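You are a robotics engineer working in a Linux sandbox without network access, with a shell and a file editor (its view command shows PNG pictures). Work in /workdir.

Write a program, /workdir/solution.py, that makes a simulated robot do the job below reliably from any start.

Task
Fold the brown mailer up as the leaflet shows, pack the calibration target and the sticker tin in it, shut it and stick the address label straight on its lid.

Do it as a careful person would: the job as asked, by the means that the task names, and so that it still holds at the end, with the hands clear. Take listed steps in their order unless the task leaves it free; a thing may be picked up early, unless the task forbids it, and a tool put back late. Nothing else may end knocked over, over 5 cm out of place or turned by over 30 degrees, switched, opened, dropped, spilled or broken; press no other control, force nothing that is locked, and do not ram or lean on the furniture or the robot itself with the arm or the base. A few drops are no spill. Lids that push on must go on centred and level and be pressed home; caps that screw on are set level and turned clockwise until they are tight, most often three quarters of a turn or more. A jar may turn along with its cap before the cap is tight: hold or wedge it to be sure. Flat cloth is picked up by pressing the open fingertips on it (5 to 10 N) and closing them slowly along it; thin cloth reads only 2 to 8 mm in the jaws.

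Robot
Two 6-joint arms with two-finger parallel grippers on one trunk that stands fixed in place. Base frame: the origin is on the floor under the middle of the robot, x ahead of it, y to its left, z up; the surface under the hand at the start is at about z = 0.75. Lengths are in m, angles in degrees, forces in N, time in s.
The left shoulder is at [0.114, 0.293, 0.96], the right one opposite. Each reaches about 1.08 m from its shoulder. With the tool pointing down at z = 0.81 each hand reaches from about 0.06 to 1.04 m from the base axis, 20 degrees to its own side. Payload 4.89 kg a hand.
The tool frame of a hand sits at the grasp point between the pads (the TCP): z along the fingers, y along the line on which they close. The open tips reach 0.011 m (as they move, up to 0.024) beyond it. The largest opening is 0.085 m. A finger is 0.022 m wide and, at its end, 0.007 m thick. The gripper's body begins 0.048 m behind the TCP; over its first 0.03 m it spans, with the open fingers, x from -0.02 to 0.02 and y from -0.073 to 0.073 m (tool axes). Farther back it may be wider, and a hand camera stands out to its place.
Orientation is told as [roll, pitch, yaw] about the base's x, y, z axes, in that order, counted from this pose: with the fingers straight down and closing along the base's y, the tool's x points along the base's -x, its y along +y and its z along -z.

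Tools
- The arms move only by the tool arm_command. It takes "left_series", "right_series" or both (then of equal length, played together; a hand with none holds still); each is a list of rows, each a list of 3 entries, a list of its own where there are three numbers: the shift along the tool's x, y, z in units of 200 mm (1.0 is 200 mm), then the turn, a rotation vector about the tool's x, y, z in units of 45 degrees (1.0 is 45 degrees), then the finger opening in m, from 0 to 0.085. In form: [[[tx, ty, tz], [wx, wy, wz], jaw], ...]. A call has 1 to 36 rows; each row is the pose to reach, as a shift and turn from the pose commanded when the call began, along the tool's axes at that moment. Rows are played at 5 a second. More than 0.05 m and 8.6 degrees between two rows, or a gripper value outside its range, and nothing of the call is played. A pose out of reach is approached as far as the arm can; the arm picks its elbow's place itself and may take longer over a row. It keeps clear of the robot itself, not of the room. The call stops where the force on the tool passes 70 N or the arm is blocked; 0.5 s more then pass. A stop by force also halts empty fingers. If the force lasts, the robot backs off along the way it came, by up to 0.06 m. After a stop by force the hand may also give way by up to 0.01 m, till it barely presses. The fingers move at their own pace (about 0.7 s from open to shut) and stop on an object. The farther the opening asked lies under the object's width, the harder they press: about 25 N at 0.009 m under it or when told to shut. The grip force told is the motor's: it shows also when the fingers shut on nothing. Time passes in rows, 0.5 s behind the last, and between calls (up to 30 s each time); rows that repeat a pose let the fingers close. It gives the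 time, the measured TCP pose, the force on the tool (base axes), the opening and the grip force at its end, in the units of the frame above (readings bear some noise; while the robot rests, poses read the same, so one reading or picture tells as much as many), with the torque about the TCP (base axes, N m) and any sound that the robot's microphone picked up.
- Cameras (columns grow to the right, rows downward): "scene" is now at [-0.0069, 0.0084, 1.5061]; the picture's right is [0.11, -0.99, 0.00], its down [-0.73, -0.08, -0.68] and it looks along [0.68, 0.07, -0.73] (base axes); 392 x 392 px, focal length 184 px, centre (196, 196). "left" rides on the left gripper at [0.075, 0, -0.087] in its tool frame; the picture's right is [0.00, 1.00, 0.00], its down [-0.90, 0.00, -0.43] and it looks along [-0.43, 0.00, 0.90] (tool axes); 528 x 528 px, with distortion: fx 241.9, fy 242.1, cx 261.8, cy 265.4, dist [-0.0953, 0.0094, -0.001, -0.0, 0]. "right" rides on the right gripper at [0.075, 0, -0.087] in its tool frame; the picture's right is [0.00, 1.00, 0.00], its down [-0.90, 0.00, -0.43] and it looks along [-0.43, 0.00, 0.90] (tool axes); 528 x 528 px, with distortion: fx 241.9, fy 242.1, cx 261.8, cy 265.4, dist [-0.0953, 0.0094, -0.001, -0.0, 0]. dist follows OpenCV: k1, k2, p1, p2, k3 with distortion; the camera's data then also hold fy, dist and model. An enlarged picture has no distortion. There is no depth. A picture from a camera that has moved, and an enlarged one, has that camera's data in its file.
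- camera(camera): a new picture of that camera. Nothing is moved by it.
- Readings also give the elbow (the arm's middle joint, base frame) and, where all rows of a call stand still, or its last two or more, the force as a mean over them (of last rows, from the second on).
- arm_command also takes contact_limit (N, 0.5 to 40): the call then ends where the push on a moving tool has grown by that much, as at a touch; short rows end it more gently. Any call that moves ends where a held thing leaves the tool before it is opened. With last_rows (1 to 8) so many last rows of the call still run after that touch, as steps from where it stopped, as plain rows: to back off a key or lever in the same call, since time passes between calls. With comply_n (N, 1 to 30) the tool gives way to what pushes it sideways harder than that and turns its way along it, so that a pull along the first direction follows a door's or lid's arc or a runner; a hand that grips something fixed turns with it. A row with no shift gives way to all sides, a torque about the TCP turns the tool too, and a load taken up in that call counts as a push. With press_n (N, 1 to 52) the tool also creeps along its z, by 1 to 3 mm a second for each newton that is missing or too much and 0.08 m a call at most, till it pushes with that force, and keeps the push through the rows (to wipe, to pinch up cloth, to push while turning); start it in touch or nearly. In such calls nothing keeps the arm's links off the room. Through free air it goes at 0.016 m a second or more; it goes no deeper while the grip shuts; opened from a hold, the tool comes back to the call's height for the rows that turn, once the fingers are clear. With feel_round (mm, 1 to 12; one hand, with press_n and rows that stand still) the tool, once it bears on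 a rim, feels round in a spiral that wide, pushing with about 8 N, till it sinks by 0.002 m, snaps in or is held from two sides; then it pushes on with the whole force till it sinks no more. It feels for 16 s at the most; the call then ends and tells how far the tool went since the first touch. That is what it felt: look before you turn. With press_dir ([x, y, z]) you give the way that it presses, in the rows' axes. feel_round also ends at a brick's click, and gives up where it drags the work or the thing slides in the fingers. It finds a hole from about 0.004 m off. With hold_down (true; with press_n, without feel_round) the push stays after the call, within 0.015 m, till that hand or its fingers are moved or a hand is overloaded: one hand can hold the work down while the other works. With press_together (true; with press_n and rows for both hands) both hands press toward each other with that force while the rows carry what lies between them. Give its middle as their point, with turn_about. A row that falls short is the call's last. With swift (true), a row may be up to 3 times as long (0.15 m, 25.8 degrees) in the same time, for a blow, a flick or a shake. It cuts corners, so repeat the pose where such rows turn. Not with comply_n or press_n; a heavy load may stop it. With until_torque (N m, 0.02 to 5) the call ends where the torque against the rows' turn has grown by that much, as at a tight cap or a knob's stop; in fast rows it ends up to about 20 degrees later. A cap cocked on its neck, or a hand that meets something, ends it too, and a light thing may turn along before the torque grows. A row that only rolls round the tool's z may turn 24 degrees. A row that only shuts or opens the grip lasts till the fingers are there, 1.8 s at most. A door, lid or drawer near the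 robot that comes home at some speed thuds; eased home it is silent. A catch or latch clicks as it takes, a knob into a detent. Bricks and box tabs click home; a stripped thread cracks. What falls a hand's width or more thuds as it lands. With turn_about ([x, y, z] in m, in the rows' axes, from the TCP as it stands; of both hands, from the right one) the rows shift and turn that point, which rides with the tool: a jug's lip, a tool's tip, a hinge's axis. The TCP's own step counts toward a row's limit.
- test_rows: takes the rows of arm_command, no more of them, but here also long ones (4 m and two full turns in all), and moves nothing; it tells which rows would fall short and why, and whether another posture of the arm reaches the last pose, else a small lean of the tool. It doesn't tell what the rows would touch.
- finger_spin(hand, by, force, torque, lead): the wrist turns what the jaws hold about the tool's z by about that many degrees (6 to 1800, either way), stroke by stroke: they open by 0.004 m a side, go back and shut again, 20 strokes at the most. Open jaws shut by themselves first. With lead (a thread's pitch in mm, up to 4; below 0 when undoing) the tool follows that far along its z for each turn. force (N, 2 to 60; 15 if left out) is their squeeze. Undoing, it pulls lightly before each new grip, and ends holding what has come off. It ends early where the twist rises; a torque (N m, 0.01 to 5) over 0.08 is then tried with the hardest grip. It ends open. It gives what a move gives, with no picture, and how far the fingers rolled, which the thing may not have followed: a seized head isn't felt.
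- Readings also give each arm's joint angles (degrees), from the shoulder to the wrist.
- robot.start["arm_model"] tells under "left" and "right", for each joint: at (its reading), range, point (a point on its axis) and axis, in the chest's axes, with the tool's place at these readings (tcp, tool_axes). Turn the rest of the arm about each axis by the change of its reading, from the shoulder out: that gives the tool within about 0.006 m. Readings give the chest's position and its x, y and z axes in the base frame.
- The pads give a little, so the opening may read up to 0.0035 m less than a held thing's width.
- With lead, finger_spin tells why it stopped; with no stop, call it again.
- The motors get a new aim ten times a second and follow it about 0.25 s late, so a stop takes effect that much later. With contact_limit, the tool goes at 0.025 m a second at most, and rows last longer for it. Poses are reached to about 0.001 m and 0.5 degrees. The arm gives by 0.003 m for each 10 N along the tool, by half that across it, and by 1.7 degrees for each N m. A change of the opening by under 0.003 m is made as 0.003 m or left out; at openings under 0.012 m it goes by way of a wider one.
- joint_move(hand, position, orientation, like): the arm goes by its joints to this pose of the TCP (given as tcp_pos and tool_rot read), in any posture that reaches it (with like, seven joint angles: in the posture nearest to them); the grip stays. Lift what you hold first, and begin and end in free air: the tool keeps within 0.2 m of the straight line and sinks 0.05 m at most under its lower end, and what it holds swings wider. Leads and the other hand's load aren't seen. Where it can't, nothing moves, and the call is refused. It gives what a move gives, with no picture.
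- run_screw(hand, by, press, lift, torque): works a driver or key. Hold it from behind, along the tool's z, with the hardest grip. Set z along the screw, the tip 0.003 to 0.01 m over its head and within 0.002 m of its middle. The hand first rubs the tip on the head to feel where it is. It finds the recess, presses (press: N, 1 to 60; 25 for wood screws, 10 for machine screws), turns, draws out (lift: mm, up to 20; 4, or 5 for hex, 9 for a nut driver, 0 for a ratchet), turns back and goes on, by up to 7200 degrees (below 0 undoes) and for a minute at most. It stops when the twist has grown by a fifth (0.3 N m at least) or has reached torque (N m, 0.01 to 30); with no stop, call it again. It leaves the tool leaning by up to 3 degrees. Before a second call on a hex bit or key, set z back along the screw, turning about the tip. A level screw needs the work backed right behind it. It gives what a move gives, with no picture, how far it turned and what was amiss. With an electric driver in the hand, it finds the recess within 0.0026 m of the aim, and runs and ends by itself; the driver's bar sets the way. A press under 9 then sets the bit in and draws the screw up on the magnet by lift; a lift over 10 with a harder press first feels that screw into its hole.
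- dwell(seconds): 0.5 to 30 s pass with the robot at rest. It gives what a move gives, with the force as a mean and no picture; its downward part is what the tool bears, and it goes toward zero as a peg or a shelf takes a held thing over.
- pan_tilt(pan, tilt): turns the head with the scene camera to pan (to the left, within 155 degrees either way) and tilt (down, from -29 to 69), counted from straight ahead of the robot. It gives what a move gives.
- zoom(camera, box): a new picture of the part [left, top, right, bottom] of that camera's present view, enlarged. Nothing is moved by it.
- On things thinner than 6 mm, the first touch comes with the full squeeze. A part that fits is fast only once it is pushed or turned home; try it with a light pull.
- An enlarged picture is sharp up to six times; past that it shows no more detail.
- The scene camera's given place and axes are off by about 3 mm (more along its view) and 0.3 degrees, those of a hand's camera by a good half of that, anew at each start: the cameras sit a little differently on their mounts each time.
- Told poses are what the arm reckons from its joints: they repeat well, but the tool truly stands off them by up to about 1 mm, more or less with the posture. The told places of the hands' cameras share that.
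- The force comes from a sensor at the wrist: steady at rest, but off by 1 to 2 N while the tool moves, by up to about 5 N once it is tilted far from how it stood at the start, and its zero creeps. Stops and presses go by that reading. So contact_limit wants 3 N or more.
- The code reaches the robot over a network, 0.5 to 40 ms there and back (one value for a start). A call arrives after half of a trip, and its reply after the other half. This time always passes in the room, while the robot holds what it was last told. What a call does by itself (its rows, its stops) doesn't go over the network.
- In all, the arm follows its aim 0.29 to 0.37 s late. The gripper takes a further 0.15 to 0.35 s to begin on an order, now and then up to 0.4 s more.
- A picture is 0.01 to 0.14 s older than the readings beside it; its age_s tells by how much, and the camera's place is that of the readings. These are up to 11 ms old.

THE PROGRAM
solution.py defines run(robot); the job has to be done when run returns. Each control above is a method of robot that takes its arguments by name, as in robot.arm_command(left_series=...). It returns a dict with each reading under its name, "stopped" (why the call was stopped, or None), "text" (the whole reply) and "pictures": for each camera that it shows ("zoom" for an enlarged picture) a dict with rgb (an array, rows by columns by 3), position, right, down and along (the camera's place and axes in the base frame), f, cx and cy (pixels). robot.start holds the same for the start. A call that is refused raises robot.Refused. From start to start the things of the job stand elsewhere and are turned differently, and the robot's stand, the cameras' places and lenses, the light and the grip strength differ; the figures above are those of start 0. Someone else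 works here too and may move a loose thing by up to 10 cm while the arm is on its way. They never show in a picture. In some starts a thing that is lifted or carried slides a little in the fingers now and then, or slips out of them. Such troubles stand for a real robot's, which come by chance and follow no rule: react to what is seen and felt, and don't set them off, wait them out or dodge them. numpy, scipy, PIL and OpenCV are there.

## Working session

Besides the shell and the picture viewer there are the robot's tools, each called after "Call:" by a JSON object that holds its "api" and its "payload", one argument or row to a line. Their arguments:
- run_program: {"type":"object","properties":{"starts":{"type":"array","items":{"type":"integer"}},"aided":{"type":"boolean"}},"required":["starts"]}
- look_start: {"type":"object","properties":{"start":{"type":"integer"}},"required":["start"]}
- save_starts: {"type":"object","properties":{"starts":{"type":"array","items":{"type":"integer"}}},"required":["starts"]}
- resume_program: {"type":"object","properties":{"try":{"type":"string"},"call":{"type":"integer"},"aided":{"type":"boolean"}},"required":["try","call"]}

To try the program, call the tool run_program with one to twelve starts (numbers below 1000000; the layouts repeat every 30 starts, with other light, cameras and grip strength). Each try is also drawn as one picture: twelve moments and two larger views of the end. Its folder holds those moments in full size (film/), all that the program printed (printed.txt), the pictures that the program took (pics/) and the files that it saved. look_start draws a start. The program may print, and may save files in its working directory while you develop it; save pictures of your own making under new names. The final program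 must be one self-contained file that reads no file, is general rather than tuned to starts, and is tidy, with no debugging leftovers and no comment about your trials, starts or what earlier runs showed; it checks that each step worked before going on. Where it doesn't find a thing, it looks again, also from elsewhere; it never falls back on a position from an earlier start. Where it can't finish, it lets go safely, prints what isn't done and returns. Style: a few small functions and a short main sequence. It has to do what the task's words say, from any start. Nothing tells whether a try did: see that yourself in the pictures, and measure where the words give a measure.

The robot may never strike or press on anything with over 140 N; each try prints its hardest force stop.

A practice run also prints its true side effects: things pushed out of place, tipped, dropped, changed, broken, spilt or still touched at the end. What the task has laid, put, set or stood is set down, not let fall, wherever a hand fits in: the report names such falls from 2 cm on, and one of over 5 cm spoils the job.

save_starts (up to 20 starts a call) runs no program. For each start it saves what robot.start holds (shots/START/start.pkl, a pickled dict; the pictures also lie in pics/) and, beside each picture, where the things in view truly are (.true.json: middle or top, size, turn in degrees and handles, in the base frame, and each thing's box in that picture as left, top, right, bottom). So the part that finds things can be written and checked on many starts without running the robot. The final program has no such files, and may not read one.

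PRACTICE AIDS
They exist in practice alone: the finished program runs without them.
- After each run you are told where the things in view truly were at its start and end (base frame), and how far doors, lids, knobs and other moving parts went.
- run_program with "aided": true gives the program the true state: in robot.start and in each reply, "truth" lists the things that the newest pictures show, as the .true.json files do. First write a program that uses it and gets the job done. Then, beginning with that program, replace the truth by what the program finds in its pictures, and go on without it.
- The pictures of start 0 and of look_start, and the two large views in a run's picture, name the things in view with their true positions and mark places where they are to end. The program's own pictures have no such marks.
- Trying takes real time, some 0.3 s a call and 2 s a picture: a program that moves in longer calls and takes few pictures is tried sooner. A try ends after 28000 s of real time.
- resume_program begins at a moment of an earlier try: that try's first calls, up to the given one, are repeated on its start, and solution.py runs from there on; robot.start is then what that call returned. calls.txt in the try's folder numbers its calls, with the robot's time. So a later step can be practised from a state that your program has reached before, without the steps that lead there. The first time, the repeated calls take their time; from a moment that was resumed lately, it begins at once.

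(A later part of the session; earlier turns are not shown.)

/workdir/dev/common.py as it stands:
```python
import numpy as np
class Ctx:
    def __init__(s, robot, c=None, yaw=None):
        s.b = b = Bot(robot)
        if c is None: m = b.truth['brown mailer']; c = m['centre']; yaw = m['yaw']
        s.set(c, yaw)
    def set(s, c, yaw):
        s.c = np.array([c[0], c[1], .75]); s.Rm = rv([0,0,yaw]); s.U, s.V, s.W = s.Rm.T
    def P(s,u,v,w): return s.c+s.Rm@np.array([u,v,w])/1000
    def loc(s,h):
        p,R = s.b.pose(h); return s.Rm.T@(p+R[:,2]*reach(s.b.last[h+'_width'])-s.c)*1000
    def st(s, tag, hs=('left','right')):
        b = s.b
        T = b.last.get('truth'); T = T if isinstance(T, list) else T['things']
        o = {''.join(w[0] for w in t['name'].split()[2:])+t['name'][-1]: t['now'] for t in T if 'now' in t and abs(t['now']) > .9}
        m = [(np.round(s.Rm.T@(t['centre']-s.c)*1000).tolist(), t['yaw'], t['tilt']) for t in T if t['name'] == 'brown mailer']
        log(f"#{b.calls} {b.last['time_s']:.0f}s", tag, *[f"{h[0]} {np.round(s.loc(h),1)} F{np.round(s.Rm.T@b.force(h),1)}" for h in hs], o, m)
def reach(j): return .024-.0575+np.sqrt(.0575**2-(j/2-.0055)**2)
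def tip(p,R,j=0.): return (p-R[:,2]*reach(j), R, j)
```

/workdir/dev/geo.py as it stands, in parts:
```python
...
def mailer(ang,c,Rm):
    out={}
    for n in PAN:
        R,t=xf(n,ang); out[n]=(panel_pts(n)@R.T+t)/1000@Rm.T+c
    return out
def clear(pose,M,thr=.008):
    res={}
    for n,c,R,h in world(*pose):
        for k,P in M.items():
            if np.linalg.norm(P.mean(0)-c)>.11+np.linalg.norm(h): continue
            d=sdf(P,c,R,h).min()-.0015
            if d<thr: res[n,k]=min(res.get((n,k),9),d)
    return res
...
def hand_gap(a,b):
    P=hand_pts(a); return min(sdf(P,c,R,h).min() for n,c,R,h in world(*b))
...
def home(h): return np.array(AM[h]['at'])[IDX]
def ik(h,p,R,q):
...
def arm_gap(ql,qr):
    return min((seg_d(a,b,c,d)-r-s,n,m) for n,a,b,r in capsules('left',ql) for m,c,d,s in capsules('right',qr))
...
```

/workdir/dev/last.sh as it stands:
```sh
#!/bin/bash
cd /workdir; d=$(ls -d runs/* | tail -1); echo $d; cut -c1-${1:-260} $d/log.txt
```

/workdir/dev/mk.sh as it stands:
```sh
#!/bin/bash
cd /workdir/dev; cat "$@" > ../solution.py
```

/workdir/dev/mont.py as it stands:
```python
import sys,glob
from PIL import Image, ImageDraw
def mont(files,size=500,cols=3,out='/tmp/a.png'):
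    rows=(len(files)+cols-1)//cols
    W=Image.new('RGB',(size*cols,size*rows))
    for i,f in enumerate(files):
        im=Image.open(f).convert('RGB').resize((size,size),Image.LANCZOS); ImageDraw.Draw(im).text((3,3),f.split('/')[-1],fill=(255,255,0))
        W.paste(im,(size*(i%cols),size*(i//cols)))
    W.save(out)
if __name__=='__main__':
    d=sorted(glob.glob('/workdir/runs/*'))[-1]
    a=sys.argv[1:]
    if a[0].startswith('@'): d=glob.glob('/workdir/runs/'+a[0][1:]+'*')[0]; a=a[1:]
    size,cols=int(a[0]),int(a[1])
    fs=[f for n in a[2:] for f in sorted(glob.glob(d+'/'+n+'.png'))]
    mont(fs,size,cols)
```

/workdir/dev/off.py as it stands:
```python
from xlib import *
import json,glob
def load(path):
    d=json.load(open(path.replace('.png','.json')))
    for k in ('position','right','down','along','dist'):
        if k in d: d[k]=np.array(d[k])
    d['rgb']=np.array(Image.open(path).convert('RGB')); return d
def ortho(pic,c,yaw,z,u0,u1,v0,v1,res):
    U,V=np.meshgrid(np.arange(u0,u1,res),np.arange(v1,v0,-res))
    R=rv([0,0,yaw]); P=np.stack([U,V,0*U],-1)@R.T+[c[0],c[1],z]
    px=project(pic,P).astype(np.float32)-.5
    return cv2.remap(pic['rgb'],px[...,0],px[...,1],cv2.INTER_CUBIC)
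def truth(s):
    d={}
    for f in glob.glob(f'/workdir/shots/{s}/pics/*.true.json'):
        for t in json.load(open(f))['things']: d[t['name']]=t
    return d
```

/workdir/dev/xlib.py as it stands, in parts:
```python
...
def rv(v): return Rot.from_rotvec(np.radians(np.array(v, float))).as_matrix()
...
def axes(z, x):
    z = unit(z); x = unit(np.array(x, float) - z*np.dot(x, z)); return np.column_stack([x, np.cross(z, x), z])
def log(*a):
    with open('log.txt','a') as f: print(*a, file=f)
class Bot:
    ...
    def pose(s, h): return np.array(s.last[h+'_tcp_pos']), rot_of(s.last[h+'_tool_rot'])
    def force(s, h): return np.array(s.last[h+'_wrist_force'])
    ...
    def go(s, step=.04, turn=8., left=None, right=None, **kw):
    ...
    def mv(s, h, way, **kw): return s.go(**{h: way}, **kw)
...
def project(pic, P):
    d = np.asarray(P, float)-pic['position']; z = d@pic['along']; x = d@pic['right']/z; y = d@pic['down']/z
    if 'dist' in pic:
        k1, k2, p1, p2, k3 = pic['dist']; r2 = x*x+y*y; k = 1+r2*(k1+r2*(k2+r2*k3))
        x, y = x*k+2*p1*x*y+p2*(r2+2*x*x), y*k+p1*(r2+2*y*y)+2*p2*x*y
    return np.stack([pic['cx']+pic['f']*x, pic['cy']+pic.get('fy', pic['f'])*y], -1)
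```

View /tmp/a.png

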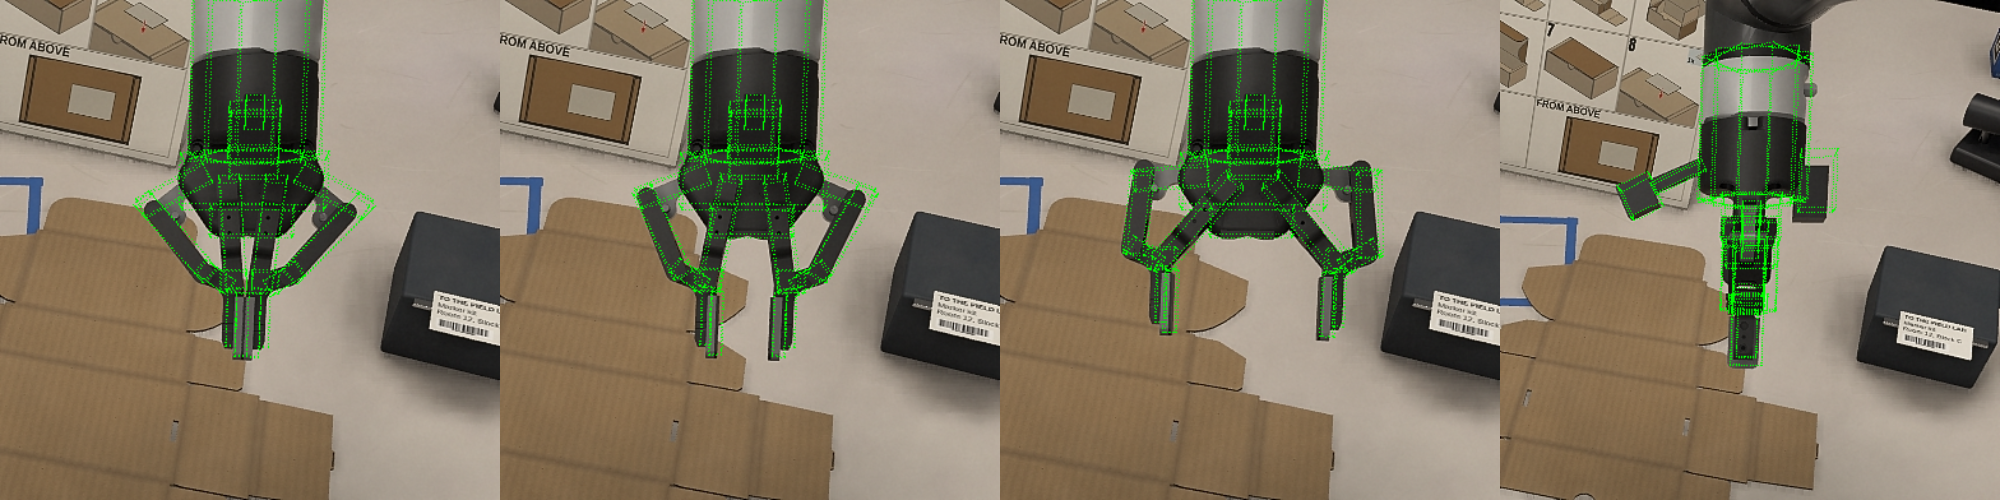

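```bash
cd /workdir; cat dev/e7.py; cut -c1-200 runs/012_start6/log.txt | head -40; python - <<'E'
import sys; sys.path.insert(0,'dev')
from off import *
t=truth(4)
for k,v in t.items(): print(k,{a:b for a,b in v.items() if a not in('name','box')})
print([round(truth(s)['brown mailer']['centre'][2],4) for s in range(20)])
E
```

```text
def run(robot):
    x = Ctx(robot,[0.536,-0.025],-99); b = x.b; P = x.P; U,V,W = x.Rm.T; st = x.st
    h=('right',)
    b.pic('scene'); st('start')
    b.mv('right',[tip(P(45,-120,20),b.cmd['right'][1])],step=.01); st('free',h)
    Rh = axes(-W*np.cos(.45)-V*np.sin(.45), V)
    Rh = axes(-W*np.cos(.45)-V*np.sin(.45), -U)
    p,R=b.cmd['left']
    b.mv('left',[(p+W*.05,R),tip(P(-30,38,50),Rh,0),tip(P(-30,38,12),Rh,0)])
    b.mv('left',[tip(P(-30,38,-5),Rh,0)],step=.003,contact_limit=4); st('touch')
    b.mv('left',[(None,None)]*8,press_n=25,hold_down=True,press_dir=(Rh.T@-W).tolist()); st('hold')
    a=np.radians(50); Rw = axes(-W*np.cos(a)+V*np.sin(a), U)
    nrm = W*np.sin(a)+V*np.cos(a)
    def at(th,r=40):
        t=np.radians(th); return tip(P(30,-51.5-r*np.cos(t)-1.5*np.sin(t),1.5+r*np.sin(t)-1.5*np.cos(t))-nrm*.007*np.clip((135-th)/30,-1,1),Rw)
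    b.mv('right',[at(35)],step=.01); b.note(robot.dwell(seconds=.6)); st('zero',h)
    for top,wait in ((90,0),(105,0),(105,10),(120,0),(135,0),(150,0)):
        for th in range(top-30,top+1,15):
            b.mv('right',[at(th)],step=.005); b.note(robot.dwell(seconds=.6)); st(th,h)
        if wait: b.note(robot.dwell(seconds=wait)); st('held',h)
        b.mv('right',[at(top-20),at(top-40),at(35)],step=.01); st('free',h)
    b.note(robot.dwell(seconds=5)); st('later',h)
    b.note(robot.dwell(seconds=30)); st('later')
    b.pic('scene','s1',[150,170,250,270])
start l [-43.6  23.5   5.5] F[ 1.4  0.3 24.5] r [ 42.8 -81.5  41.4] F[ 0.4 -1.3  1.8] {'front wall': 60.8, 'left front ear': -1.2} [([0.0, 0.0, 1.0], -99.0, 0)]
free r [  45.7 -119.3   19.9] F[-0.5 -1.1  2.3] {'front wall': 57.2, 'left front ear': -1.2} [([0.0, 0.0, 1.0], -99.0, 0)]
  OFF left [-0.0023 -0.0004 -0.0078] 0.9436011035345778
touch l [-29.5  35.5   4.7] F[ 1.1 -0.5  3.5] r [  45.6 -119.    19.9] F[ 0.1 -0.5  1.8] {'front wall': 57.1, 'left front ear': -1.2} [([0.0, 0.0, 1.0], -99.0, 0)]
hold l [-29.6  35.6   3.3] F[-1.1 -3.7 24.9] r [  45.5 -119.4   20.1] F[-0.1 -0.4  2. ] {'front wall': 57.1, 'left front ear': -1.2} [([0.0, 0.0, 1.0], -99.0, 0)]
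zero r [ 31.3 -89.4  18.1] F[ 0.  -0.9  2. ] {'front wall': 57.1, 'left front ear': -1.2} [([0.0, 0.0, 1.0], -99.0, 0)]
60 r [ 30.6 -76.7  30.3] F[-0.1 -2.3  1.7] {'front wall': 62.6, 'left front ear': -1.2} [([0.0, 0.0, 1.0], -99.0, 0)]
75 r [ 30.9 -67.3  35. ] F[-0.6 -2.5  1.7] {'front wall': 75.1, 'left front ear': -1.2} [([0.0, 0.0, 1.0], -99.0, 0)]
90 r [ 30.7 -57.4  36.2] F[-0.1 -4.1  1.6] {'front wall': 87.4, 'left front ear': -1.2} [([0.0, 0.0, 1.0], -99.0, 0)]
free r [ 30.6 -89.1  17.8] F[-0.3 -0.7  2.3] {'front wall': 57.2, 'left front ear': -1.2} [([0.0, 0.0, 1.0], -99.0, 0)]
75 r [ 30.4 -67.5  34.2] F[-0.6 -2.5  1.9] {'front wall': 74.5, 'left front ear': -1.2} [([1.0, 0.0, 1.0], -99.0, 0)]
90 r [ 30.8 -57.4  36.2] F[-0.2 -3.5  1.6] {'front wall': 87.2, 'left front ear': -1.2} [([1.0, 0.0, 1.0], -99.0, 0)]
105 r [ 30.8 -47.4  35.6] F[ 0.9 -4.5  3.3] {'front wall': 101.7, 'left front ear': -1.2} [([1.0, 0.0, 1.0], -99.0, 0)]
free r [ 30.4 -89.   17.7] F[ 0.  -0.9  2.1] {'front wall': 57.5, 'left front ear': -1.2} [([1.0, 0.0, 1.0], -99.0, 0)]
75 r [ 30.6 -67.1  34.6] F[-0.7 -1.5  1.4] {'front wall': 74.9, 'left front ear': -1.2} [([1.0, 0.0, 1.0], -99.0, 0)]
90 r [ 30.6 -57.7  35.9] F[ 0.7 -3.5  1.4] {'front wall': 86.6, 'left front ear': -1.2} [([1.0, 0.0, 1.0], -99.0, 0)]
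105 r [ 30.8 -47.5  35.7] F[-1.3 -4.3  3.3] {'front wall': 101.1, 'left front ear': -1.1} [([1.0, 0.0, 1.0], -99.0, 0)]
held r [ 31.  -47.3  35.6] F[-0.6 -3.8  3.3] {'front wall': 101.1, 'left front ear': -1.1} [([1.0, 1.0, 1.0], -99.0, 0)]
free r [ 30.3 -88.8  17.8] F[-0.6 -1.3  2.4] {'front wall': 57.5, 'left front ear': -1.1} [([1.0, 1.0, 1.0], -99.0, 0)]
90 r [ 30.7 -57.2  36.2] F[-1.2 -3.3  1.2] {'front wall': 86.3, 'left front ear': -1.1} [([1.0, 1.0, 1.0], -99.0, 0)]
105 r [ 30.7 -47.7  35.9] F[-1.2 -4.1  3.1] {'front wall': 100.1, 'left front ear': -1.1} [([1.0, 1.0, 1.0], -99.0, 0)]
120 r [ 30.7 -35.7  34.2] F[-0.3 -4.5  2. ] {'front wall': 117.1, 'left front ear': -1.1} [([1.0, 1.0, 1.0], -99.0, 0)]
free r [ 30.9 -88.9  17.9] F[-0.3 -0.   2. ] {'front wall': 63.7, 'left front ear': -1.1} [([1.0, 1.0, 1.0], -99.0, 0)]
105 r [ 30.4 -46.7  35.8] F[ 0.3 -3.7  0.8] {'front wall': 101.8, 'left front ear': -1.1} [([1.0, 1.0, 1.0], -99.0, 0)]
120 r [ 30.8 -35.9  34.8] F[-0.8 -4.9  2.1] {'front wall': 116.8, 'left front ear': -1.1} [([1.0, 1.0, 1.0], -99.0, 0)]
135 r [ 30.5 -25.1  32.2] F[-1.4 -4.7  3.1] {'front wall': 131.1, 'left front ear': -1.1} [([1.0, 1.0, 1.0], -99.0, 0)]
free r [ 30.8 -88.9  18.1] F[-0.3 -0.7  1.9] {'front wall': 72.6, 'left front ear': -1.1} [([1.0, 1.0, 1.0], -99.0, 0)]
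120 r [ 30.3 -34.9  34.4] F[-0.5 -3.8  1.9] {'front wall': 117.9, 'left front ear': -1.1} [([1.0, 1.0, 1.0], -99.0, 0)]
135 r [ 30.6 -25.   32.3] F[-0.3 -4.6  2.7] {'front wall': 130.9, 'left front ear': -1.1} [([1.0, 1.0, 1.0], -99.0, 0)]
150 r [ 30.8 -18.   27.4] F[  2.1 -10.8   7.1] {'front wall': 141.7, 'right front ear': -14.2, 'left front ear': -14.2} [([2.0, 2.0, 1.0], -98.0, 0)]
free r [ 30.9 -88.6  18. ] F[-0.8 -0.9  1.9] {'front wall': 80.2} [([2.0, 2.0, 1.0], -98.0, 0)]
later r [ 30.8 -88.4  18.1] F[-0.8 -0.9  2.2] {'front wall': 80.2} [([2.0, 2.0, 1.0], -98.0, 0)]
later l [-29.3  37.5   3.4] F[ 1.1  0.7 26.2] r [ 30.8 -88.4  18.1] F[-0.7 -0.8  2.2] {'front wall': 80.1} [([2.0, 2.0, 1.0], -98.0, 0)]
brown mailer {'centre': [0.635, 0.08, 0.751], 'size': [0.176, 0.103, 0.003], 'yaw': -104.0, 'tilt': 0, 'foot_top_z': [0.75, 0.753]}
calibration target {'centre': [0.701, 0.436, 0.766], 'size': [0.08, 0.052, 0.016], 'yaw': -68.0, 'tilt': 0, 'foot_top_z': [0.758, 0.774]}
brown mailer inside {'top': [0.639, 0.079, 0.753], 'size': [0.132, 0.076], 'yaw': -104.0}
sticker tin {'centre': [0.783, 0.462, 0.766], 'size': [0.07, 0.046, 0.017], 'yaw': -80.0, 'tilt': 0, 'foot_top_z': [0.758, 0.775]}
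address label {'centre': [0.649, -0.209, 0.825], 'size': [0.07, 0.044, 0.0], 'yaw': -128.0, 'tilt': 0, 'foot_top_z': [0.825, 0.826]}
brown mailer right inner wall {'centre': [0.591, -0.096, 0.751], 'handles': [[0.586, -0.116, 0.751]], 'moves': 'turns', 'axis': [-0.97, 0.24, 0.0], 'pivot': [0.598, -0.069, 0.751], 'now': -0.0, 'shut_open': [90.0, 0.0]}
brown mailer right wall top {'centre': [0.599, -0.066, 0.751], 'moves': 'turns', 'axis': [-0.97, 0.24, 0.0], 'pivot': [0.599, -0.062, 0.751], 'now': -0.0, 'shut_open': [90.0, 0.0]}
brown mailer right outer wall {'centre': [0.606, -0.034, 0.751], 'moves': 'turns', 'axis': [-0.97, 0.24, 0.0], 'pivot': [0.614, -0.006, 0.751], 'now': -0.0, 'shut_open': [90.0, 0.0]}
label feeder {'centre': [0.697, -0.247, 0.787], 'size': [0.12, 0.118, 0.075], 'yaw': -128.0, 'tilt': 0, 'foot_top_z': [0.75, 0.825]}
brown mailer right front ear {'centre': [0.532, -0.005, 0.751], 'handles': [[0.532, -0.023, 0.751]], 'moves': 'turns', 'axis': [-0.97, 0.24, 0.0], 'pivot': [0.536, 0.017, 0.751], 'now': -0.0, 'shut_open': [90.0, 0.0]}
brown mailer right back ear {'centre': [0.686, -0.044, 0.751], 'handles': [[0.678, -0.059, 0.751]], 'moves': 'turns', 'axis': [-0.97, 0.24, 0.0], 'pivot': [0.693, -0.022, 0.751], 'now': 0.0, 'shut_open': [90.0, 0.0]}
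kitting board {'centre': [0.738, 0.448, 0.754], 'size': [0.15, 0.19, 0.008], 'yaw': -73.0, 'tilt': 0, 'foot_top_z': [0.75, 0.758]}
brown mailer left inner wall {'centre': [0.679, 0.256, 0.751], 'handles': [[0.684, 0.276, 0.751]], 'moves': 'turns', 'axis': [0.97, -0.24, 0.0], 'pivot': [0.672, 0.228, 0.751], 'now': -0.0, 'shut_open': [90.0, 0.0]}
brown mailer right lid wing {'centre': [0.766, -0.054, 0.751], 'handles': [[0.771, -0.076, 0.751]], 'moves': 'turns', 'axis': [-0.97, 0.24, 0.0], 'pivot': [0.769, -0.033, 0.751], 'now': 0.0, 'shut_open': [90.0, 0.0]}
brown mailer front wall {'centre': [0.557, 0.099, 0.751], 'moves': 'turns', 'axis': [0.24, 0.97, 0.0], 'pivot': [0.585, 0.092, 0.751], 'now': 0.0, 'shut_open': [90.0, 0.0]}
brown mailer left wall top {'centre': [0.671, 0.225, 0.751], 'moves': 'turns', 'axis': [0.97, -0.24, 0.0], 'pivot': [0.671, 0.222, 0.751], 'now': -0.0, 'shut_open': [90.0, 0.0]}
[0.751, 0.751, 0.751, 0.751, 0.751, 0.751, 0.751, 0.751, 0.751, 0.751, 0.751, 0.751, 0.751, 0.751, 0.751, 0.751, 0.751, 0.751, 0.751, 0.751]
```

```bash
cd /workdir/dev; cat > /tmp/e.py <<'E'
import sys; sys.path.insert(0,'/workdir/dev')
from geo import *
ims=[]
for s in range(20):
    pic=load(f'/workdir/shots/{s}/pics/000_scene.png')
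    im=ortho(pic,[0,0],-90,.75,-.65,.5,.33,1.13,.003)
    T=truth(s); 
    for x in np.arange(.4,1.11,.1): cv2.line(im,(0,int((1.13-x)/.003)),(8,int((1.13-x)/.003)),(255,255,0))
    cv2.putText(im,str(s),(12,20),0,.6,(255,255,0),2); ims.append(im)
Image.fromarray(np.vstack([np.hstack(ims[i:i+5]) for i in range(0,20,5)])).save('/tmp/a.png')
E
python /tmp/e.py
```

```text
(no output)
```

View /tmp/a.png

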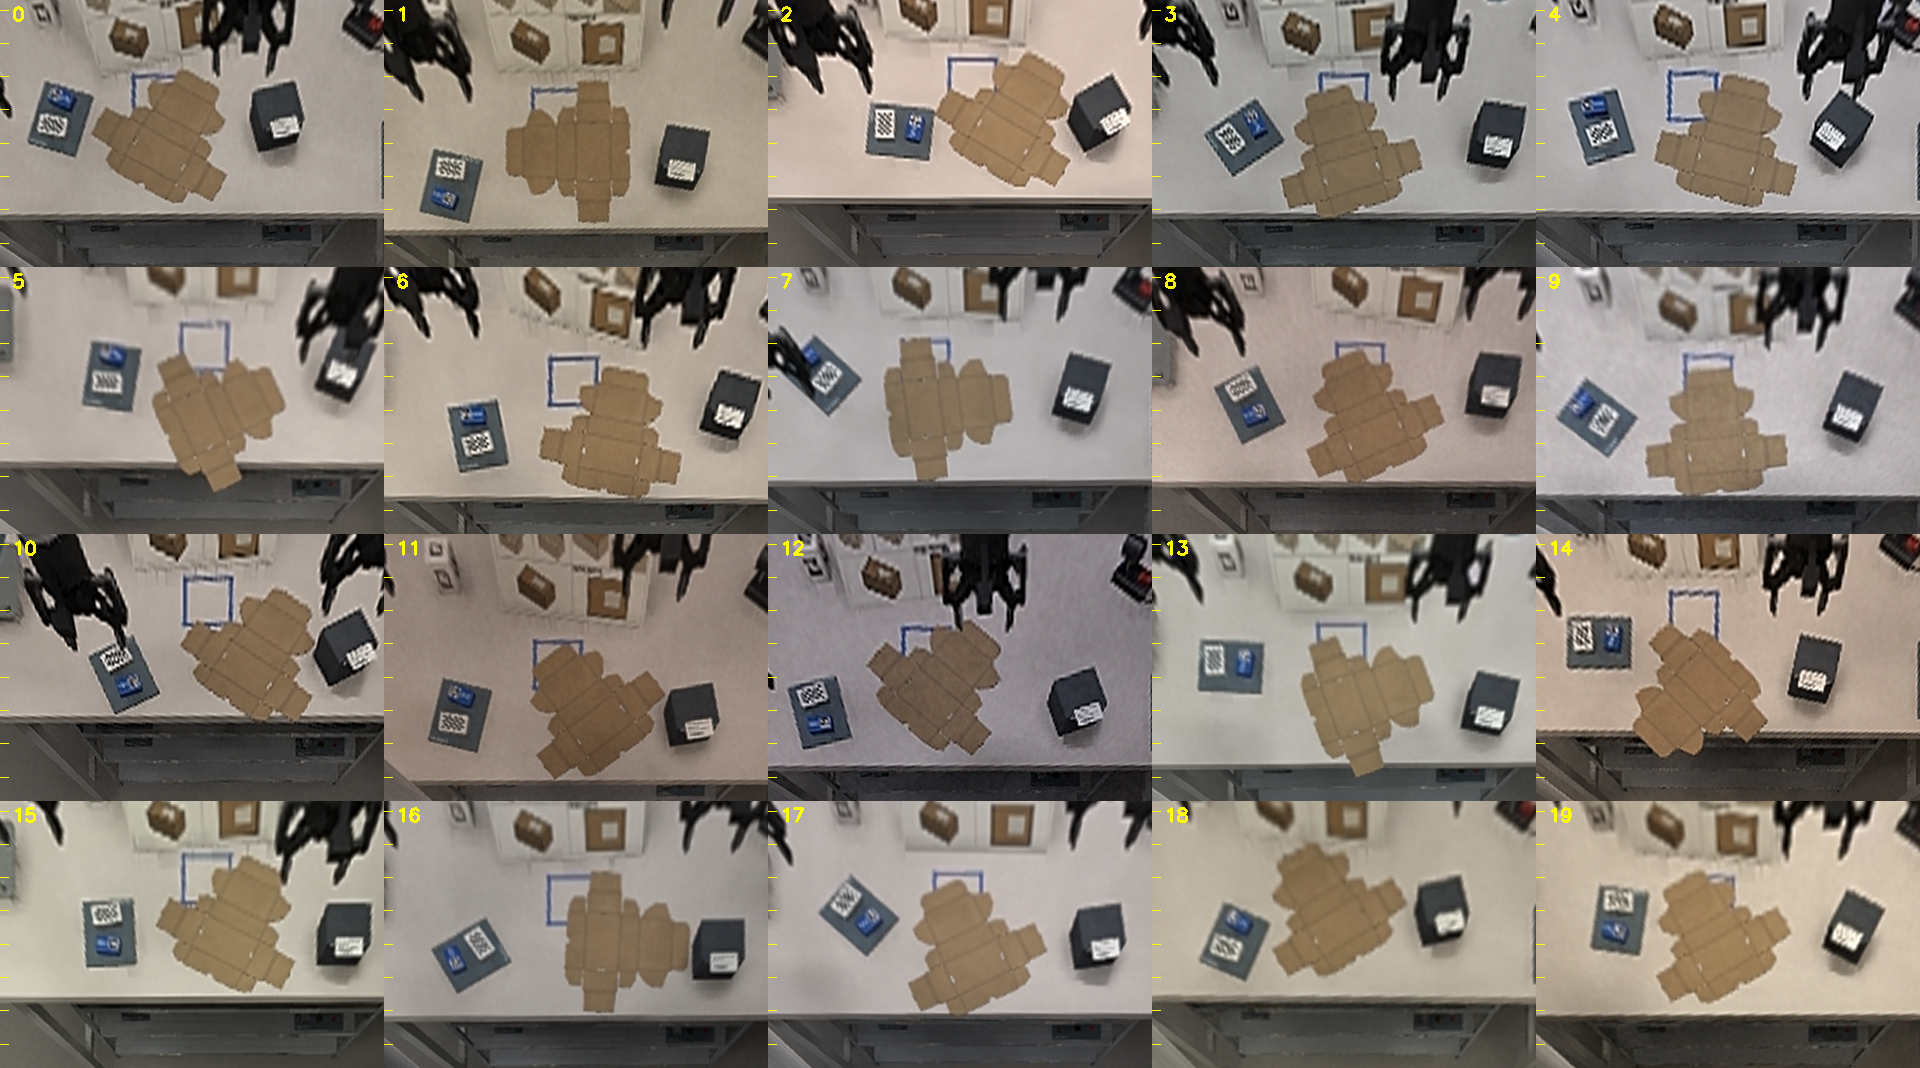

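```bash
cd /workdir/dev; cat > lib2.py <<'E'
def reach(j): return .024-.0575+np.sqrt(.0575**2-(j/2-.0055)**2)
U_,V_,W_=np.eye(3)
def sin(a): return np.sin(np.radians(a))
def cos(a): return np.cos(np.radians(a))
def lean(du=0,dv=0,cam=-V_): return axes(-np.array([np.tan(np.radians(du)),np.tan(np.radians(dv)),1]),cam)
TIP=np.array([(x,y,z) for a,b,z in ((11,7,0),(7,12.5,-6)) for x in (-a,a) for y in (-b,b)],float)
def against(point,push,R):
    c=TIP@R.T; d=c@push; w=np.exp((d-d.max())/1.5); lead=w@c/w.sum()
    return np.array(point,float)-lead+push*(lead@push-d.max())
class Frame:
    def __init__(s,c,yaw): s.c=np.array([c[0],c[1],.75]); s.yaw=yaw; s.R=rv([0,0,yaw])
    def P(s,p): return s.c+s.R@np.array(p,float)/1000
    def at(s,p,R,j=0.): R=s.R@R; return (s.P(p)-R[:,2]*reach(j/1000),R,j/1000)
    def loc(s,p): return s.R.T@(np.array(p)-s.c)*1000
SIDE={'left':-1,'right':1}; OTHER={'left':'right','right':'left'}
class Dev(Bot):
    def tipat(s,h): p,R=s.pose(h); return p+R[:,2]*reach(s.last[h+'_width'])
    def things(s):
        T=s.last.get('truth'); return T if isinstance(T,list) else T['things']
    def box(s): m=s.truth['brown mailer']; return Frame(m['centre'],m['yaw'])
    def st(s,f,tag,hs=('left','right')):
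        T=s.things()
        o=' '.join(''.join(w[0] if w not in('wall',) else '' for w in t['name'].split()[2:])+':%.0f'%t['now'] for t in T if 'now' in t and abs(t['now'])>1.5)
        m=[(np.round(f.loc(t['centre'])).astype(int).tolist(),round(t['yaw']-f.yaw,1),t['tilt']) for t in T if t['name']=='brown mailer']
        log(f"#{s.calls} {s.last['time_s']:.0f}s",tag,*[f"{h[0].upper()}{np.round(f.loc(s.tipat(h))).astype(int).tolist()} F{np.round(f.R.T@s.force(h)).astype(int).tolist()} j{s.last[h+'_width']*1000:.0f}" for h in hs],o,m)
    def snap(s,f,name,r=55):
        pic=s.r.start['pictures']['scene'] if 'scene' in s.r.start.get('pictures',{}) else s.pic('scene')
        s.r.start.setdefault('pictures',{})['scene']=pic
        x,y=project(pic,f.P([0,20,60])); s.pic('scene',name,[int(x-r),int(y-r),int(x+r),int(y+r)])
    def rise(s,h,z):
        p,R=s.cmd[h]; return (np.array([p[0],p[1],max(p[2],z)]),R)
    def hold(s,f,h,u,v,R,j=0.,force=25):
        low=(TIP@R.T)[:,2].min(); w=3-low
        s.mv(h,[f.at((u,v,w+30),R,j),f.at((u,v,w+3),R,j)])
        s.mv(h,[f.at((u,v,w-8),R,j)],step=.004,contact_limit=6)
        s.mv(h,[(None,None)]*5,press_n=force,hold_down=True,press_dir=-W_)
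E
cat > s1.py <<'E'
def cage(b,f,goal,d=1):
    R=lean(); spot=lambda h,g,w:(SIDE[h]*(138.5+g),SIDE[h]*d*(63.7+g),w)
    both=lambda fn:{h:fn(h) for h in SIDE}
    b.go(**both(lambda h:[f.at(spot(h,8,120),R),f.at(spot(h,8,6),R)]))
    b.go(**both(lambda h:[f.at(spot(h,8,.7),R),f.at(spot(h,1.5,.7),R)]),step=.004); b.st(f,'caged')
    n=int(max(np.linalg.norm(goal.c-f.c)/.015,abs(goal.yaw-f.yaw)/4))+1
    fs=[Frame(f.c+(goal.c-f.c)*k/n,f.yaw+(goal.yaw-f.yaw)*k/n) for k in range(1,n+1)]
    b.go(**both(lambda h:[g.at(spot(h,1.5,.7),R) for g in fs+fs[-1:]*2])); b.st(goal,'moved')
    b.go(**both(lambda h:[goal.at(spot(h,6,3),R),goal.at(spot(h,6,150),R)]))
def wall_point(hinge,out,th,r):
    d=out*cos(th)+W_*sin(th); n=-out*sin(th)+W_*cos(th)
    return np.array(hinge,float)+d*r-1.5*n,n
def front_wall(b,f):
    Rw=lean(0,-50); at=lambda th,r=43:f.at(against(*wall_point((30,-51.5,1.5),-V_,th,r),Rw),Rw)
    Rh=lean(-20,10)
    b.go(left=[f.at((-30,30,90),Rh)],right=[f.at((30,-140,60),Rw),f.at((30,-125,-22),Rw)])
    b.hold(f,'left',-30,30,Rh); b.st(f,'hold')
    b.mv('right',[at(-18)]+[at(t) for t in range(-12,121,6)],turn=8); b.st(f,'120')
    for t in (132,141,147,153): b.mv('right',[at(t)],step=.004); b.st(f,t)
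    b.snap(f,'front')
    b.mv('right',[at(t) for t in (135,120,100,80,65)]+[f.at((45,-85,90),Rw)]); b.st(f,'front done')
def back_crease(b,f):
    def grip(beta,phi,r=32,j=0,up=0):
        crease=np.array([50,51.5-103*cos(beta),1.5+up+103*sin(beta)]); a=beta+phi
        d=-V_*cos(a)+W_*sin(a); R=axes(-d,U_)@rv([0,0,0]); n=np.cross(d,U_)
        R=rv(n*0)@R
        return f.at(crease+d*r,R,j)
    Rh=lean(-25,12,cam=-V_)
    Rh=lean(-25,12,cam=-U_)
    Rh=lean(-25,15)
    b.go(left=[f.at((-35,40,60),lean(-20,10)),f.at((-45,96,60),Rh)],right=[grip(0,80,85,40)])
    b.hold(f,'left',-45,96,Rh); b.st(f,'hold')
    b.mv('right',[grip(0,80,32,40),grip(0,80,32,0),grip(0,80,32,0)],step=.02); b.st(f,'pinch')
    way=[grip(be,80-45*min(1,be/50)) for be in range(5,81,5)]
    for i in range(0,16,4): b.mv('right',way[i:i+4]); b.st(f,i*5+20)
    b.snap(f,'flip')
E
cat > m1.py <<'E'
def run(robot):
    b=Dev(robot); f=b.box(); goal=Frame((.52,.09),-90)
    cage(b,f,goal); b.pic('right','edge'); b.pic('scene'); f=b.box(); b.st(goal,'free')
    front_wall(b,f)
E
cat > chk.py <<'E'
from geo import *
exec(open('/workdir/dev/lib2.py').read())
F=Frame((.52,.09),-90)
def rep(tag,L=None,R=None,ang={},thr=.006,f=F):
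    M=mailer(ang,f.c,f.R); s=tag+': '
    for n,p in (('L',L),('R',R)):
        if p is None: continue
        c=clear(p,M,thr); best={}
        for (a,k),d in c.items():
            if k not in best or d<best[k][1]: best[k]=(a,d)
        s+=n+' '+' '.join(f'{k}/{a}:{d*1000:.0f}' for k,(a,d) in best.items())+' | '
    if L and R:
        s+='hh %.0f'%(hand_gap(L,R)*1000)
        q=[ik(h,p[0],p[1],home(h)) for h,p in (('left',L),('right',R))]
        g=arm_gap(q[0][0],q[1][0]); s+=' aa %.0f %s/%s'%(g[0]*1000,g[1],g[2])
        for x in q:
            if x[1]>5e-4 or x[2].min()<3: s+=f' IK! {x[1]:.3f} {np.round(x[0])}'
    print(s)
E
cat > /tmp/c.py <<'E'
import sys; sys.path.insert(0,'/workdir/dev')
from chk import *
exec(open('/workdir/dev/s1.py').read())
Rw=lean(0,-50); at=lambda th,r=43:F.at(against(*wall_point((30,-51.5,1.5),-V_,th,r),Rw),Rw)
for Rh in (lean(-20,10),lean(-25,15,cam=-U_),lean(0,26,cam=-U_)):
  for th in (-18,90,141): rep(f'front{th}',F.at((-30,30,6),Rh),at(th),{'front':max(th,0)})
def grip(beta,phi,r=32,j=0,up=0,ln=0):
        crease=np.array([50,51.5-103*cos(beta),1.5+up+103*sin(beta)]); a=beta+phi
        d=-V_*cos(a)+W_*sin(a); R=axes(-d*cos(ln)-U_*sin(ln),U_)
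        return crease+d*r,R,j
import geo
def flipM(beta,phi):
    M=mailer({'front':phi,'back':beta},np.zeros(3),np.eye(3)); Q=rv([-beta,0,0]); pv=np.array([0,.0515,.0015])
    return {k:((P-pv)@Q.T+pv)@F.R.T+F.c for k,P in M.items()}
import chk
for Rh in (lean(-25,15),lean(-25,5,cam=V_),lean(-30,10,cam=-U_)):
  for be,ph in ((0,80),(40,45),(80,35),(90,35)):
    chk.mailer=lambda *a:flipM(be,ph)
    rep(f'flip{be}',F.at((-45,96,7),Rh),F.at(*grip(be,ph,ln=20)),thr=.015)
E
python /tmp/c.py
```

```text
front-18: L base/pad+:-0 | R front/pad-:-4 | hh 117 aa 179 upper/w3
front90: L base/pad+:-0 | R front/pad+:0 | hh 85 aa 145 w3/w3
front141: L base/pad+:-0 | R front/pad+:0 | hh 45 aa 104 w3/w3
front-18: L base/pad+:-2 | R front/pad-:-4 | hh 121 aa 175 upper/w3
front90: L base/pad+:-2 | R front/pad+:0 | hh 92 aa 157 w3/w3
front141: L base/pad+:-2 | R front/pad+:0 | hh 58 aa 116 w3/w3
front-18: L base/pad+:0 | R front/pad-:-4 | hh 119 aa 172 elbow/elbow
front90: L base/pad+:0 | R front/pad+:0 | hh 88 aa 159 upper/w3
front141: L base/pad+:0 | R front/pad+:0 | hh 53 aa 117 w3/w3
flip0: L back/pad+:-1 lid/pad+:1 | R front/pad-:-2 earFR/link+:8 | hh 143 aa 194 w3/w3
flip40: L back/pad+:-1 lid/pad+:1 | R front/pad-:-2 earFR/link+:8 | hh 136 aa 186 w3/w3
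flip80: L back/pad+:-1 lid/pad+:1 front/cam:-1 earFL/cam:-13 outL/cam:8 | R front/pad-:-2 earFR/link-:8 | hh 80 aa 141 w3/w3
flip90: L back/pad+:-1 lid/pad+:1 front/cam:5 earFL/stalk:-5 outL/cam:8 | R front/pad+:-2 earFR/link+:8 | hh 67 aa 133 w3/w3
flip0: L back/pad-:1 lid/pad-:2 | R front/pad-:-2 earFR/link+:8 | hh 132 aa 181 w3/w3 IK! 0.000 [  4.  35. 107. 138.  65. 182.]
flip40: L back/pad-:1 lid/pad-:2 | R front/pad-:-2 earFR/link+:8 | hh 126 aa 174 w3/w3 IK! 0.000 [  4.  35. 107. 138.  65. 182.]
flip80: L back/pad-:1 lid/pad-:2 front/box:1 earFL/box:-5 outL/box:13 | R front/pad-:-2 earFR/link-:8 | hh 72 aa 138 w3/w3 IK! 0.000 [  4.  35. 107. 138.  65. 182.]
flip90: L back/pad-:1 lid/pad-:2 front/body:-5 base/box:7 earFL/box:-12 outL/box:-1 | R front/pad+:-2 earFR/link+:8 | hh 63 aa 135 w3/w3 IK! 0.000 [  4.  35. 107. 138.  65. 182.]
flip0: L back/pad+:-1 lid/tongue+:4 | R front/pad-:-2 earFR/link+:8 | hh 155 aa 194 w3/w3
flip40: L back/pad+:-1 lid/tongue+:4 | R front/pad-:-2 earFR/link+:8 | hh 136 aa 188 w3/w3
flip80: L back/pad+:-1 lid/tongue+:4 base/coupler-:5 front/coupler-:7 earFL/driver-:8 outL/coupler-:3 | R front/pad-:-2 earFR/link-:8 | hh 102 aa 151 w3/w3
flip90: L back/pad+:-1 lid/tongue+:4 base/coupler-:-7 front/coupler-:-2 earFL/body:-1 outL/coupler-:-7 | R front/pad+:-2 earFR/link+:8 | hh 94 aa 145 w3/w3
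```

```bash
cd /workdir/dev; python - <<'E'
s=open('s1.py').read()
a=s.index('def back_crease')
s=s[:a]+'''def wall_grip(f,beta,phi,r=32,j=0,ln=20):
    crease=np.array([45,51.5-103*cos(beta),1.5+103*sin(beta)]); a=beta+phi
    d=-V_*cos(a)+W_*sin(a)
    return f.at(crease+d*r,axes(-d*cos(ln)-U_*sin(ln),U_),j)
def back_crease(b,f):
    Rh=lean(-25,25,cam=-U_)
    b.go(left=[f.at((-35,40,60),lean(-20,10)),f.at((-45,96,60),Rh)],right=[wall_grip(f,0,80,85,40)])
    b.hold(f,'left',-45,96,Rh); b.st(f,'hold')
    b.mv('right',[wall_grip(f,0,80,32,40),wall_grip(f,0,80),wall_grip(f,0,80)],step=.02); b.st(f,'pinch')
    way=[wall_grip(f,be,80-45*min(1,be/60)) for be in range(5,86,5)]
    for i in range(0,17,6): b.mv('right',way[i:i+6]); b.st(f,'flip')
    b.snap(f,'flip')
'''
s=s.replace("[at(-18)]+[at(t) for t in range(-12,121,6)]","[at(t) for t in range(-30,121,6)]").replace("f.at((30,-125,-22),Rw)])","f.at((30,-130,-30),Rw)])")
open('s1.py','w').write(s)
E
cat > m1.py <<'E'
def run(robot):
    b=Dev(robot); f=b.box(); goal=Frame((.52,.09),-90)
    cage(b,f,goal); b.pic('right','edge'); b.pic('scene'); f=b.box(); b.st(goal,'free')
    front_wall(b,f); back_crease(b,f)
E
./mk.sh xlib.py lib2.py s1.py m1.py
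```

```text
(no output)
```

Call:
{"api": "run_program", "payload": {
  "starts": [4],
  "aided": true
}}

```text
start 4: the program ran to its end; ended at 45 s after 26 calls; force stops 0; side effects: pk mailer front is still touched; pk mailer back is still touched; picture: runs/014_start4/film.png
truly, at the start (base frame, m): brown mailer middle [0.635, 0.08, 0.751], turned -104.0 degrees; calibration target middle [0.701, 0.436, 0.766], turned -68.0 degrees; brown mailer inside top [0.639, 0.079, 0.753], turned -104.0 degrees; sticker tin middle [0.783, 0.462, 0.766], turned -80.0 degrees; address label middle [0.649, -0.209, 0.825], turned -128.0 degrees; brown mailer right inner wall middle [0.591, -0.096, 0.751], turned to -0.0 degrees (shut 90.0, open 0.0); brown mailer right wall top middle [0.599, -0.066, 0.751], turned to -0.0 degrees (shut 90.0, open 0.0); brown mailer right outer wall middle [0.606, -0.034, 0.751], turned to -0.0 degrees (shut 90.0, open 0.0); label feeder middle [0.697, -0.247, 0.787], turned -128.0 degrees; brown mailer right front ear middle [0.532, -0.005, 0.751], turned to -0.0 degrees (shut 90.0, open 0.0); brown mailer right back ear middle [0.686, -0.044, 0.751], turned to 0.0 degrees (shut 90.0, open 0.0); kitting board middle [0.738, 0.448, 0.754], turned -73.0 degrees; brown mailer left inner wall middle [0.679, 0.256, 0.751], turned to -0.0 degrees (shut 90.0, open 0.0); brown mailer right lid wing middle [0.766, -0.054, 0.751], turned to 0.0 degrees (shut 90.0, open 0.0); brown mailer front wall middle [0.557, 0.099, 0.751], turned to 0.0 degrees (shut 90.0, open 0.0); brown mailer left wall top middle [0.671, 0.225, 0.751], turned to -0.0 degrees (shut 90.0, open 0.0)
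truly, at the end (base frame, m): brown mailer middle [0.612, 0.086, 0.802], turned -103.0 degrees; calibration target middle [0.701, 0.436, 0.766], turned -68.0 degrees; brown mailer inside top [0.614, 0.086, 0.799], turned -103.0 degrees; sticker tin middle [0.783, 0.462, 0.766], turned -80.0 degrees; address label middle [0.649, -0.209, 0.825], turned -128.0 degrees; brown mailer front wall middle [0.618, 0.085, 0.878], turned to 39.5 degrees (shut 90.0, open 0.0); brown mailer back wall middle [0.648, 0.078, 0.751], turned to 80.7 degrees (shut 90.0, open 0.0); brown mailer right front ear middle [0.593, -0.02, 0.877], turned to -0.6 degrees (shut 90.0, open 0.0); brown mailer left back ear middle [0.671, 0.183, 0.752], turned to 0.3 degrees (shut 90.0, open 0.0); brown mailer left lid wing middle [0.747, 0.155, 0.753], turned to 0.9 degrees (shut 90.0, open 0.0); brown mailer lid middle [0.725, 0.06, 0.753], turned to 1.5 degrees (shut 90.0, open 0.0); brown mailer left outer wall middle [0.639, 0.201, 0.802], turned to 0.4 degrees (shut 90.0, open 0.0); brown mailer left wall top middle [0.646, 0.232, 0.803], turned to -0.0 degrees (shut 90.0, open 0.0); brown mailer right outer wall middle [0.585, -0.028, 0.802], turned to 0.1 degrees (shut 90.0, open 0.0); brown mailer left front ear middle [0.642, 0.189, 0.877], turned to -0.6 degrees (shut 90.0, open 0.0); brown mailer right wall top middle [0.578, -0.06, 0.802], turned to 0.4 degrees (shut 90.0, open 0.0)
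truly, parts that move: brown mailer right inner wall turns from 90 (shut) to 0 (open) degrees: -0 at the start, -0 to -0 on the way, 0 at the end; brown mailer right wall top turns from 90 (shut) to 0 (open) degrees: -0 at the start, -0 to 0.4 on the way, 0.4 at the end; brown mailer right outer wall turns from 90 (shut) to 0 (open) degrees: -0 at the start, -0 to 0.7 on the way, 0.1 at the end; brown mailer right front ear turns from 90 (shut) to 0 (open) degrees: -0 at the start, -13.3 to -0 on the way, -0.6 at the end; brown mailer right back ear turns from 90 (shut) to 0 (open) degrees: 0 at the start, -0.1 to 0.1 on the way, 0.1 at the end; brown mailer left inner wall turns from 90 (shut) to 0 (open) degrees: -0 at the start, -0 to -0 on the way, -0 at the end; brown mailer right lid wing turns from 90 (shut) to 0 (open) degrees: 0 at the start, 0 to 0 on the way, 0 at the end; brown mailer front wall turns from 90 (shut) to 0 (open) degrees: 0 at the start, -0.1 to 141.5 on the way, 39.5 at the end
```

```bash
cd /workdir; dev/last.sh; python dev/mont.py 500 3 edge front flip
```

```text
runs/014_start4
#2 4s caged L[-140, -66, 1] F[-1, 0, 0] j0 R[140, 65, 1] F[0, 0, 0] j0  [([0, 0, 1], 0.0, 0)]
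#3 7s moved L[-140, -65, 1] F[0, 0, 0] j0 R[140, 66, 3] F[1, 2, 5] j0  [([-8, 47, 2], -15.0, 0)]
#6 9s free L[-145, -70, 150] F[0, 0, 0] j0 R[145, 69, 150] F[0, 0, 0] j0  [([-7, 47, 2], -15.0, 0)]
#10 16s hold L[-30, 30, 4] F[3, -7, 24] j0 R[30, -130, -29] F[-1, 0, 0] j0  [([0, 0, 1], 0.0, 0)]
#11 22s 120 L[-30, 32, 4] F[5, -1, 23] j0 R[29, -39, 34] F[0, -5, 0] j0 f:114 [([1, 2, 2], 2.0, 0)]
#12 24s 132 L[-30, 32, 4] F[4, -2, 25] j0 R[30, -24, 39] F[-1, -4, 0] j0 f:127 [([1, 2, 1], 2.0, 0)]
#13 25s 141 L[-30, 32, 4] F[4, -2, 25] j0 R[30, -15, 39] F[0, -6, 1] j0 f:134 [([1, 3, 1], 2.0, 0)]
#14 26s 147 L[-30, 33, 4] F[4, -1, 25] j0 R[30, -13, 37] F[2, -9, 3] j0 f:138 rfe:-5 lfe:-5 [([1, 3, 1], 2.0, 0)]
#15 27s 153 L[-30, 33, 4] F[4, 0, 24] j0 R[30, -11, 36] F[3, -10, 7] j0 f:142 rfe:-13 lfe:-13 [([1, 3, 1], 2.0, 0)]
#17 29s front done L[-30, 33, 4] F[3, -1, 25] j0 R[45, -86, 90] F[-1, -1, 0] j0 f:77 [([1, 3, 1], 2.0, 0)]
  OFF left [-0.0001  0.0006 -0.004 ] 0.15467061162158174
#21 37s hold L[-45, 96, 6] F[5, -6, 24] j0 R[45, -67, 86] F[0, 0, 0] j40 f:77 [([0, 3, 2], 2.0, 0)]
#22 39s pinch L[-45, 96, 6] F[5, -7, 25] j0 R[44, -55, 34] F[-3, 6, 1] j4 f:78 [([0, 3, 2], 2.0, 0)]
#23 41s flip L[-45, 96, 8] F[5, -7, 25] j0 R[43, -40, 84] F[-7, 3, -4] j3 f:61 b:20 l:5 [([0, 8, 29], 2.0, 26)]
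#24 43s flip L[-45, 96, 7] F[6, -6, 23] j0 R[43, 0, 122] F[-9, -2, -2] j3 f:40 b:52 l:4 [([0, 25, 47], 2.0, 55)]
#25 45s flip L[-44, 96, 6] F[8, -5, 24] j0 R[41, 55, 131] F[-14, -2, 0] j3 f:40 b:81 [([-1, 46, 52], 2.0, 81)]
```

View /tmp/a.png

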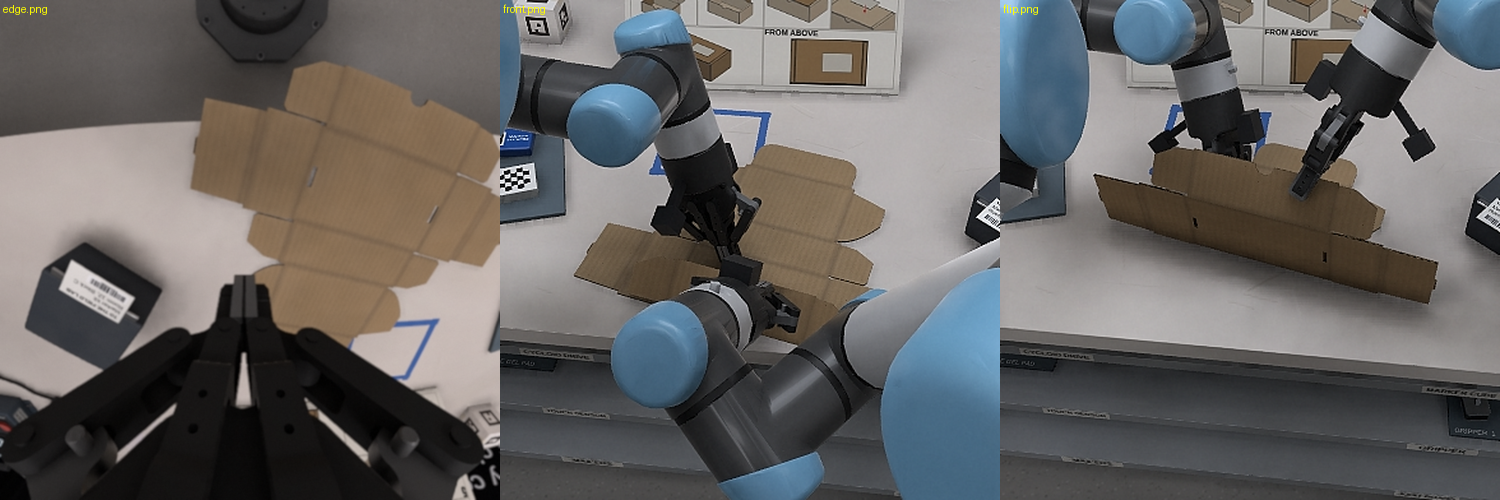

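```bash
cd /workdir; ls runs/014_start4/film; python dev/mont.py 600 3 'film/0[0-2]*'; head -8 runs/014_start4/calls.txt
```

```text
00_0s.png
01_7s.png
02_9s.png
03_9s.png
04_14s.png
05_22s.png
06_27s.png
07_33s.png
08_39s.png
09_39s.png
10_45s.png
11_45s.png
1 2.7 s arm_command
2 4.4 s arm_command
3 7.1 s arm_command
4 8.8 s arm_command
5 8.8 s camera
6 9.0 s camera
7 11.7 s arm_command
8 13.0 s arm_command
```

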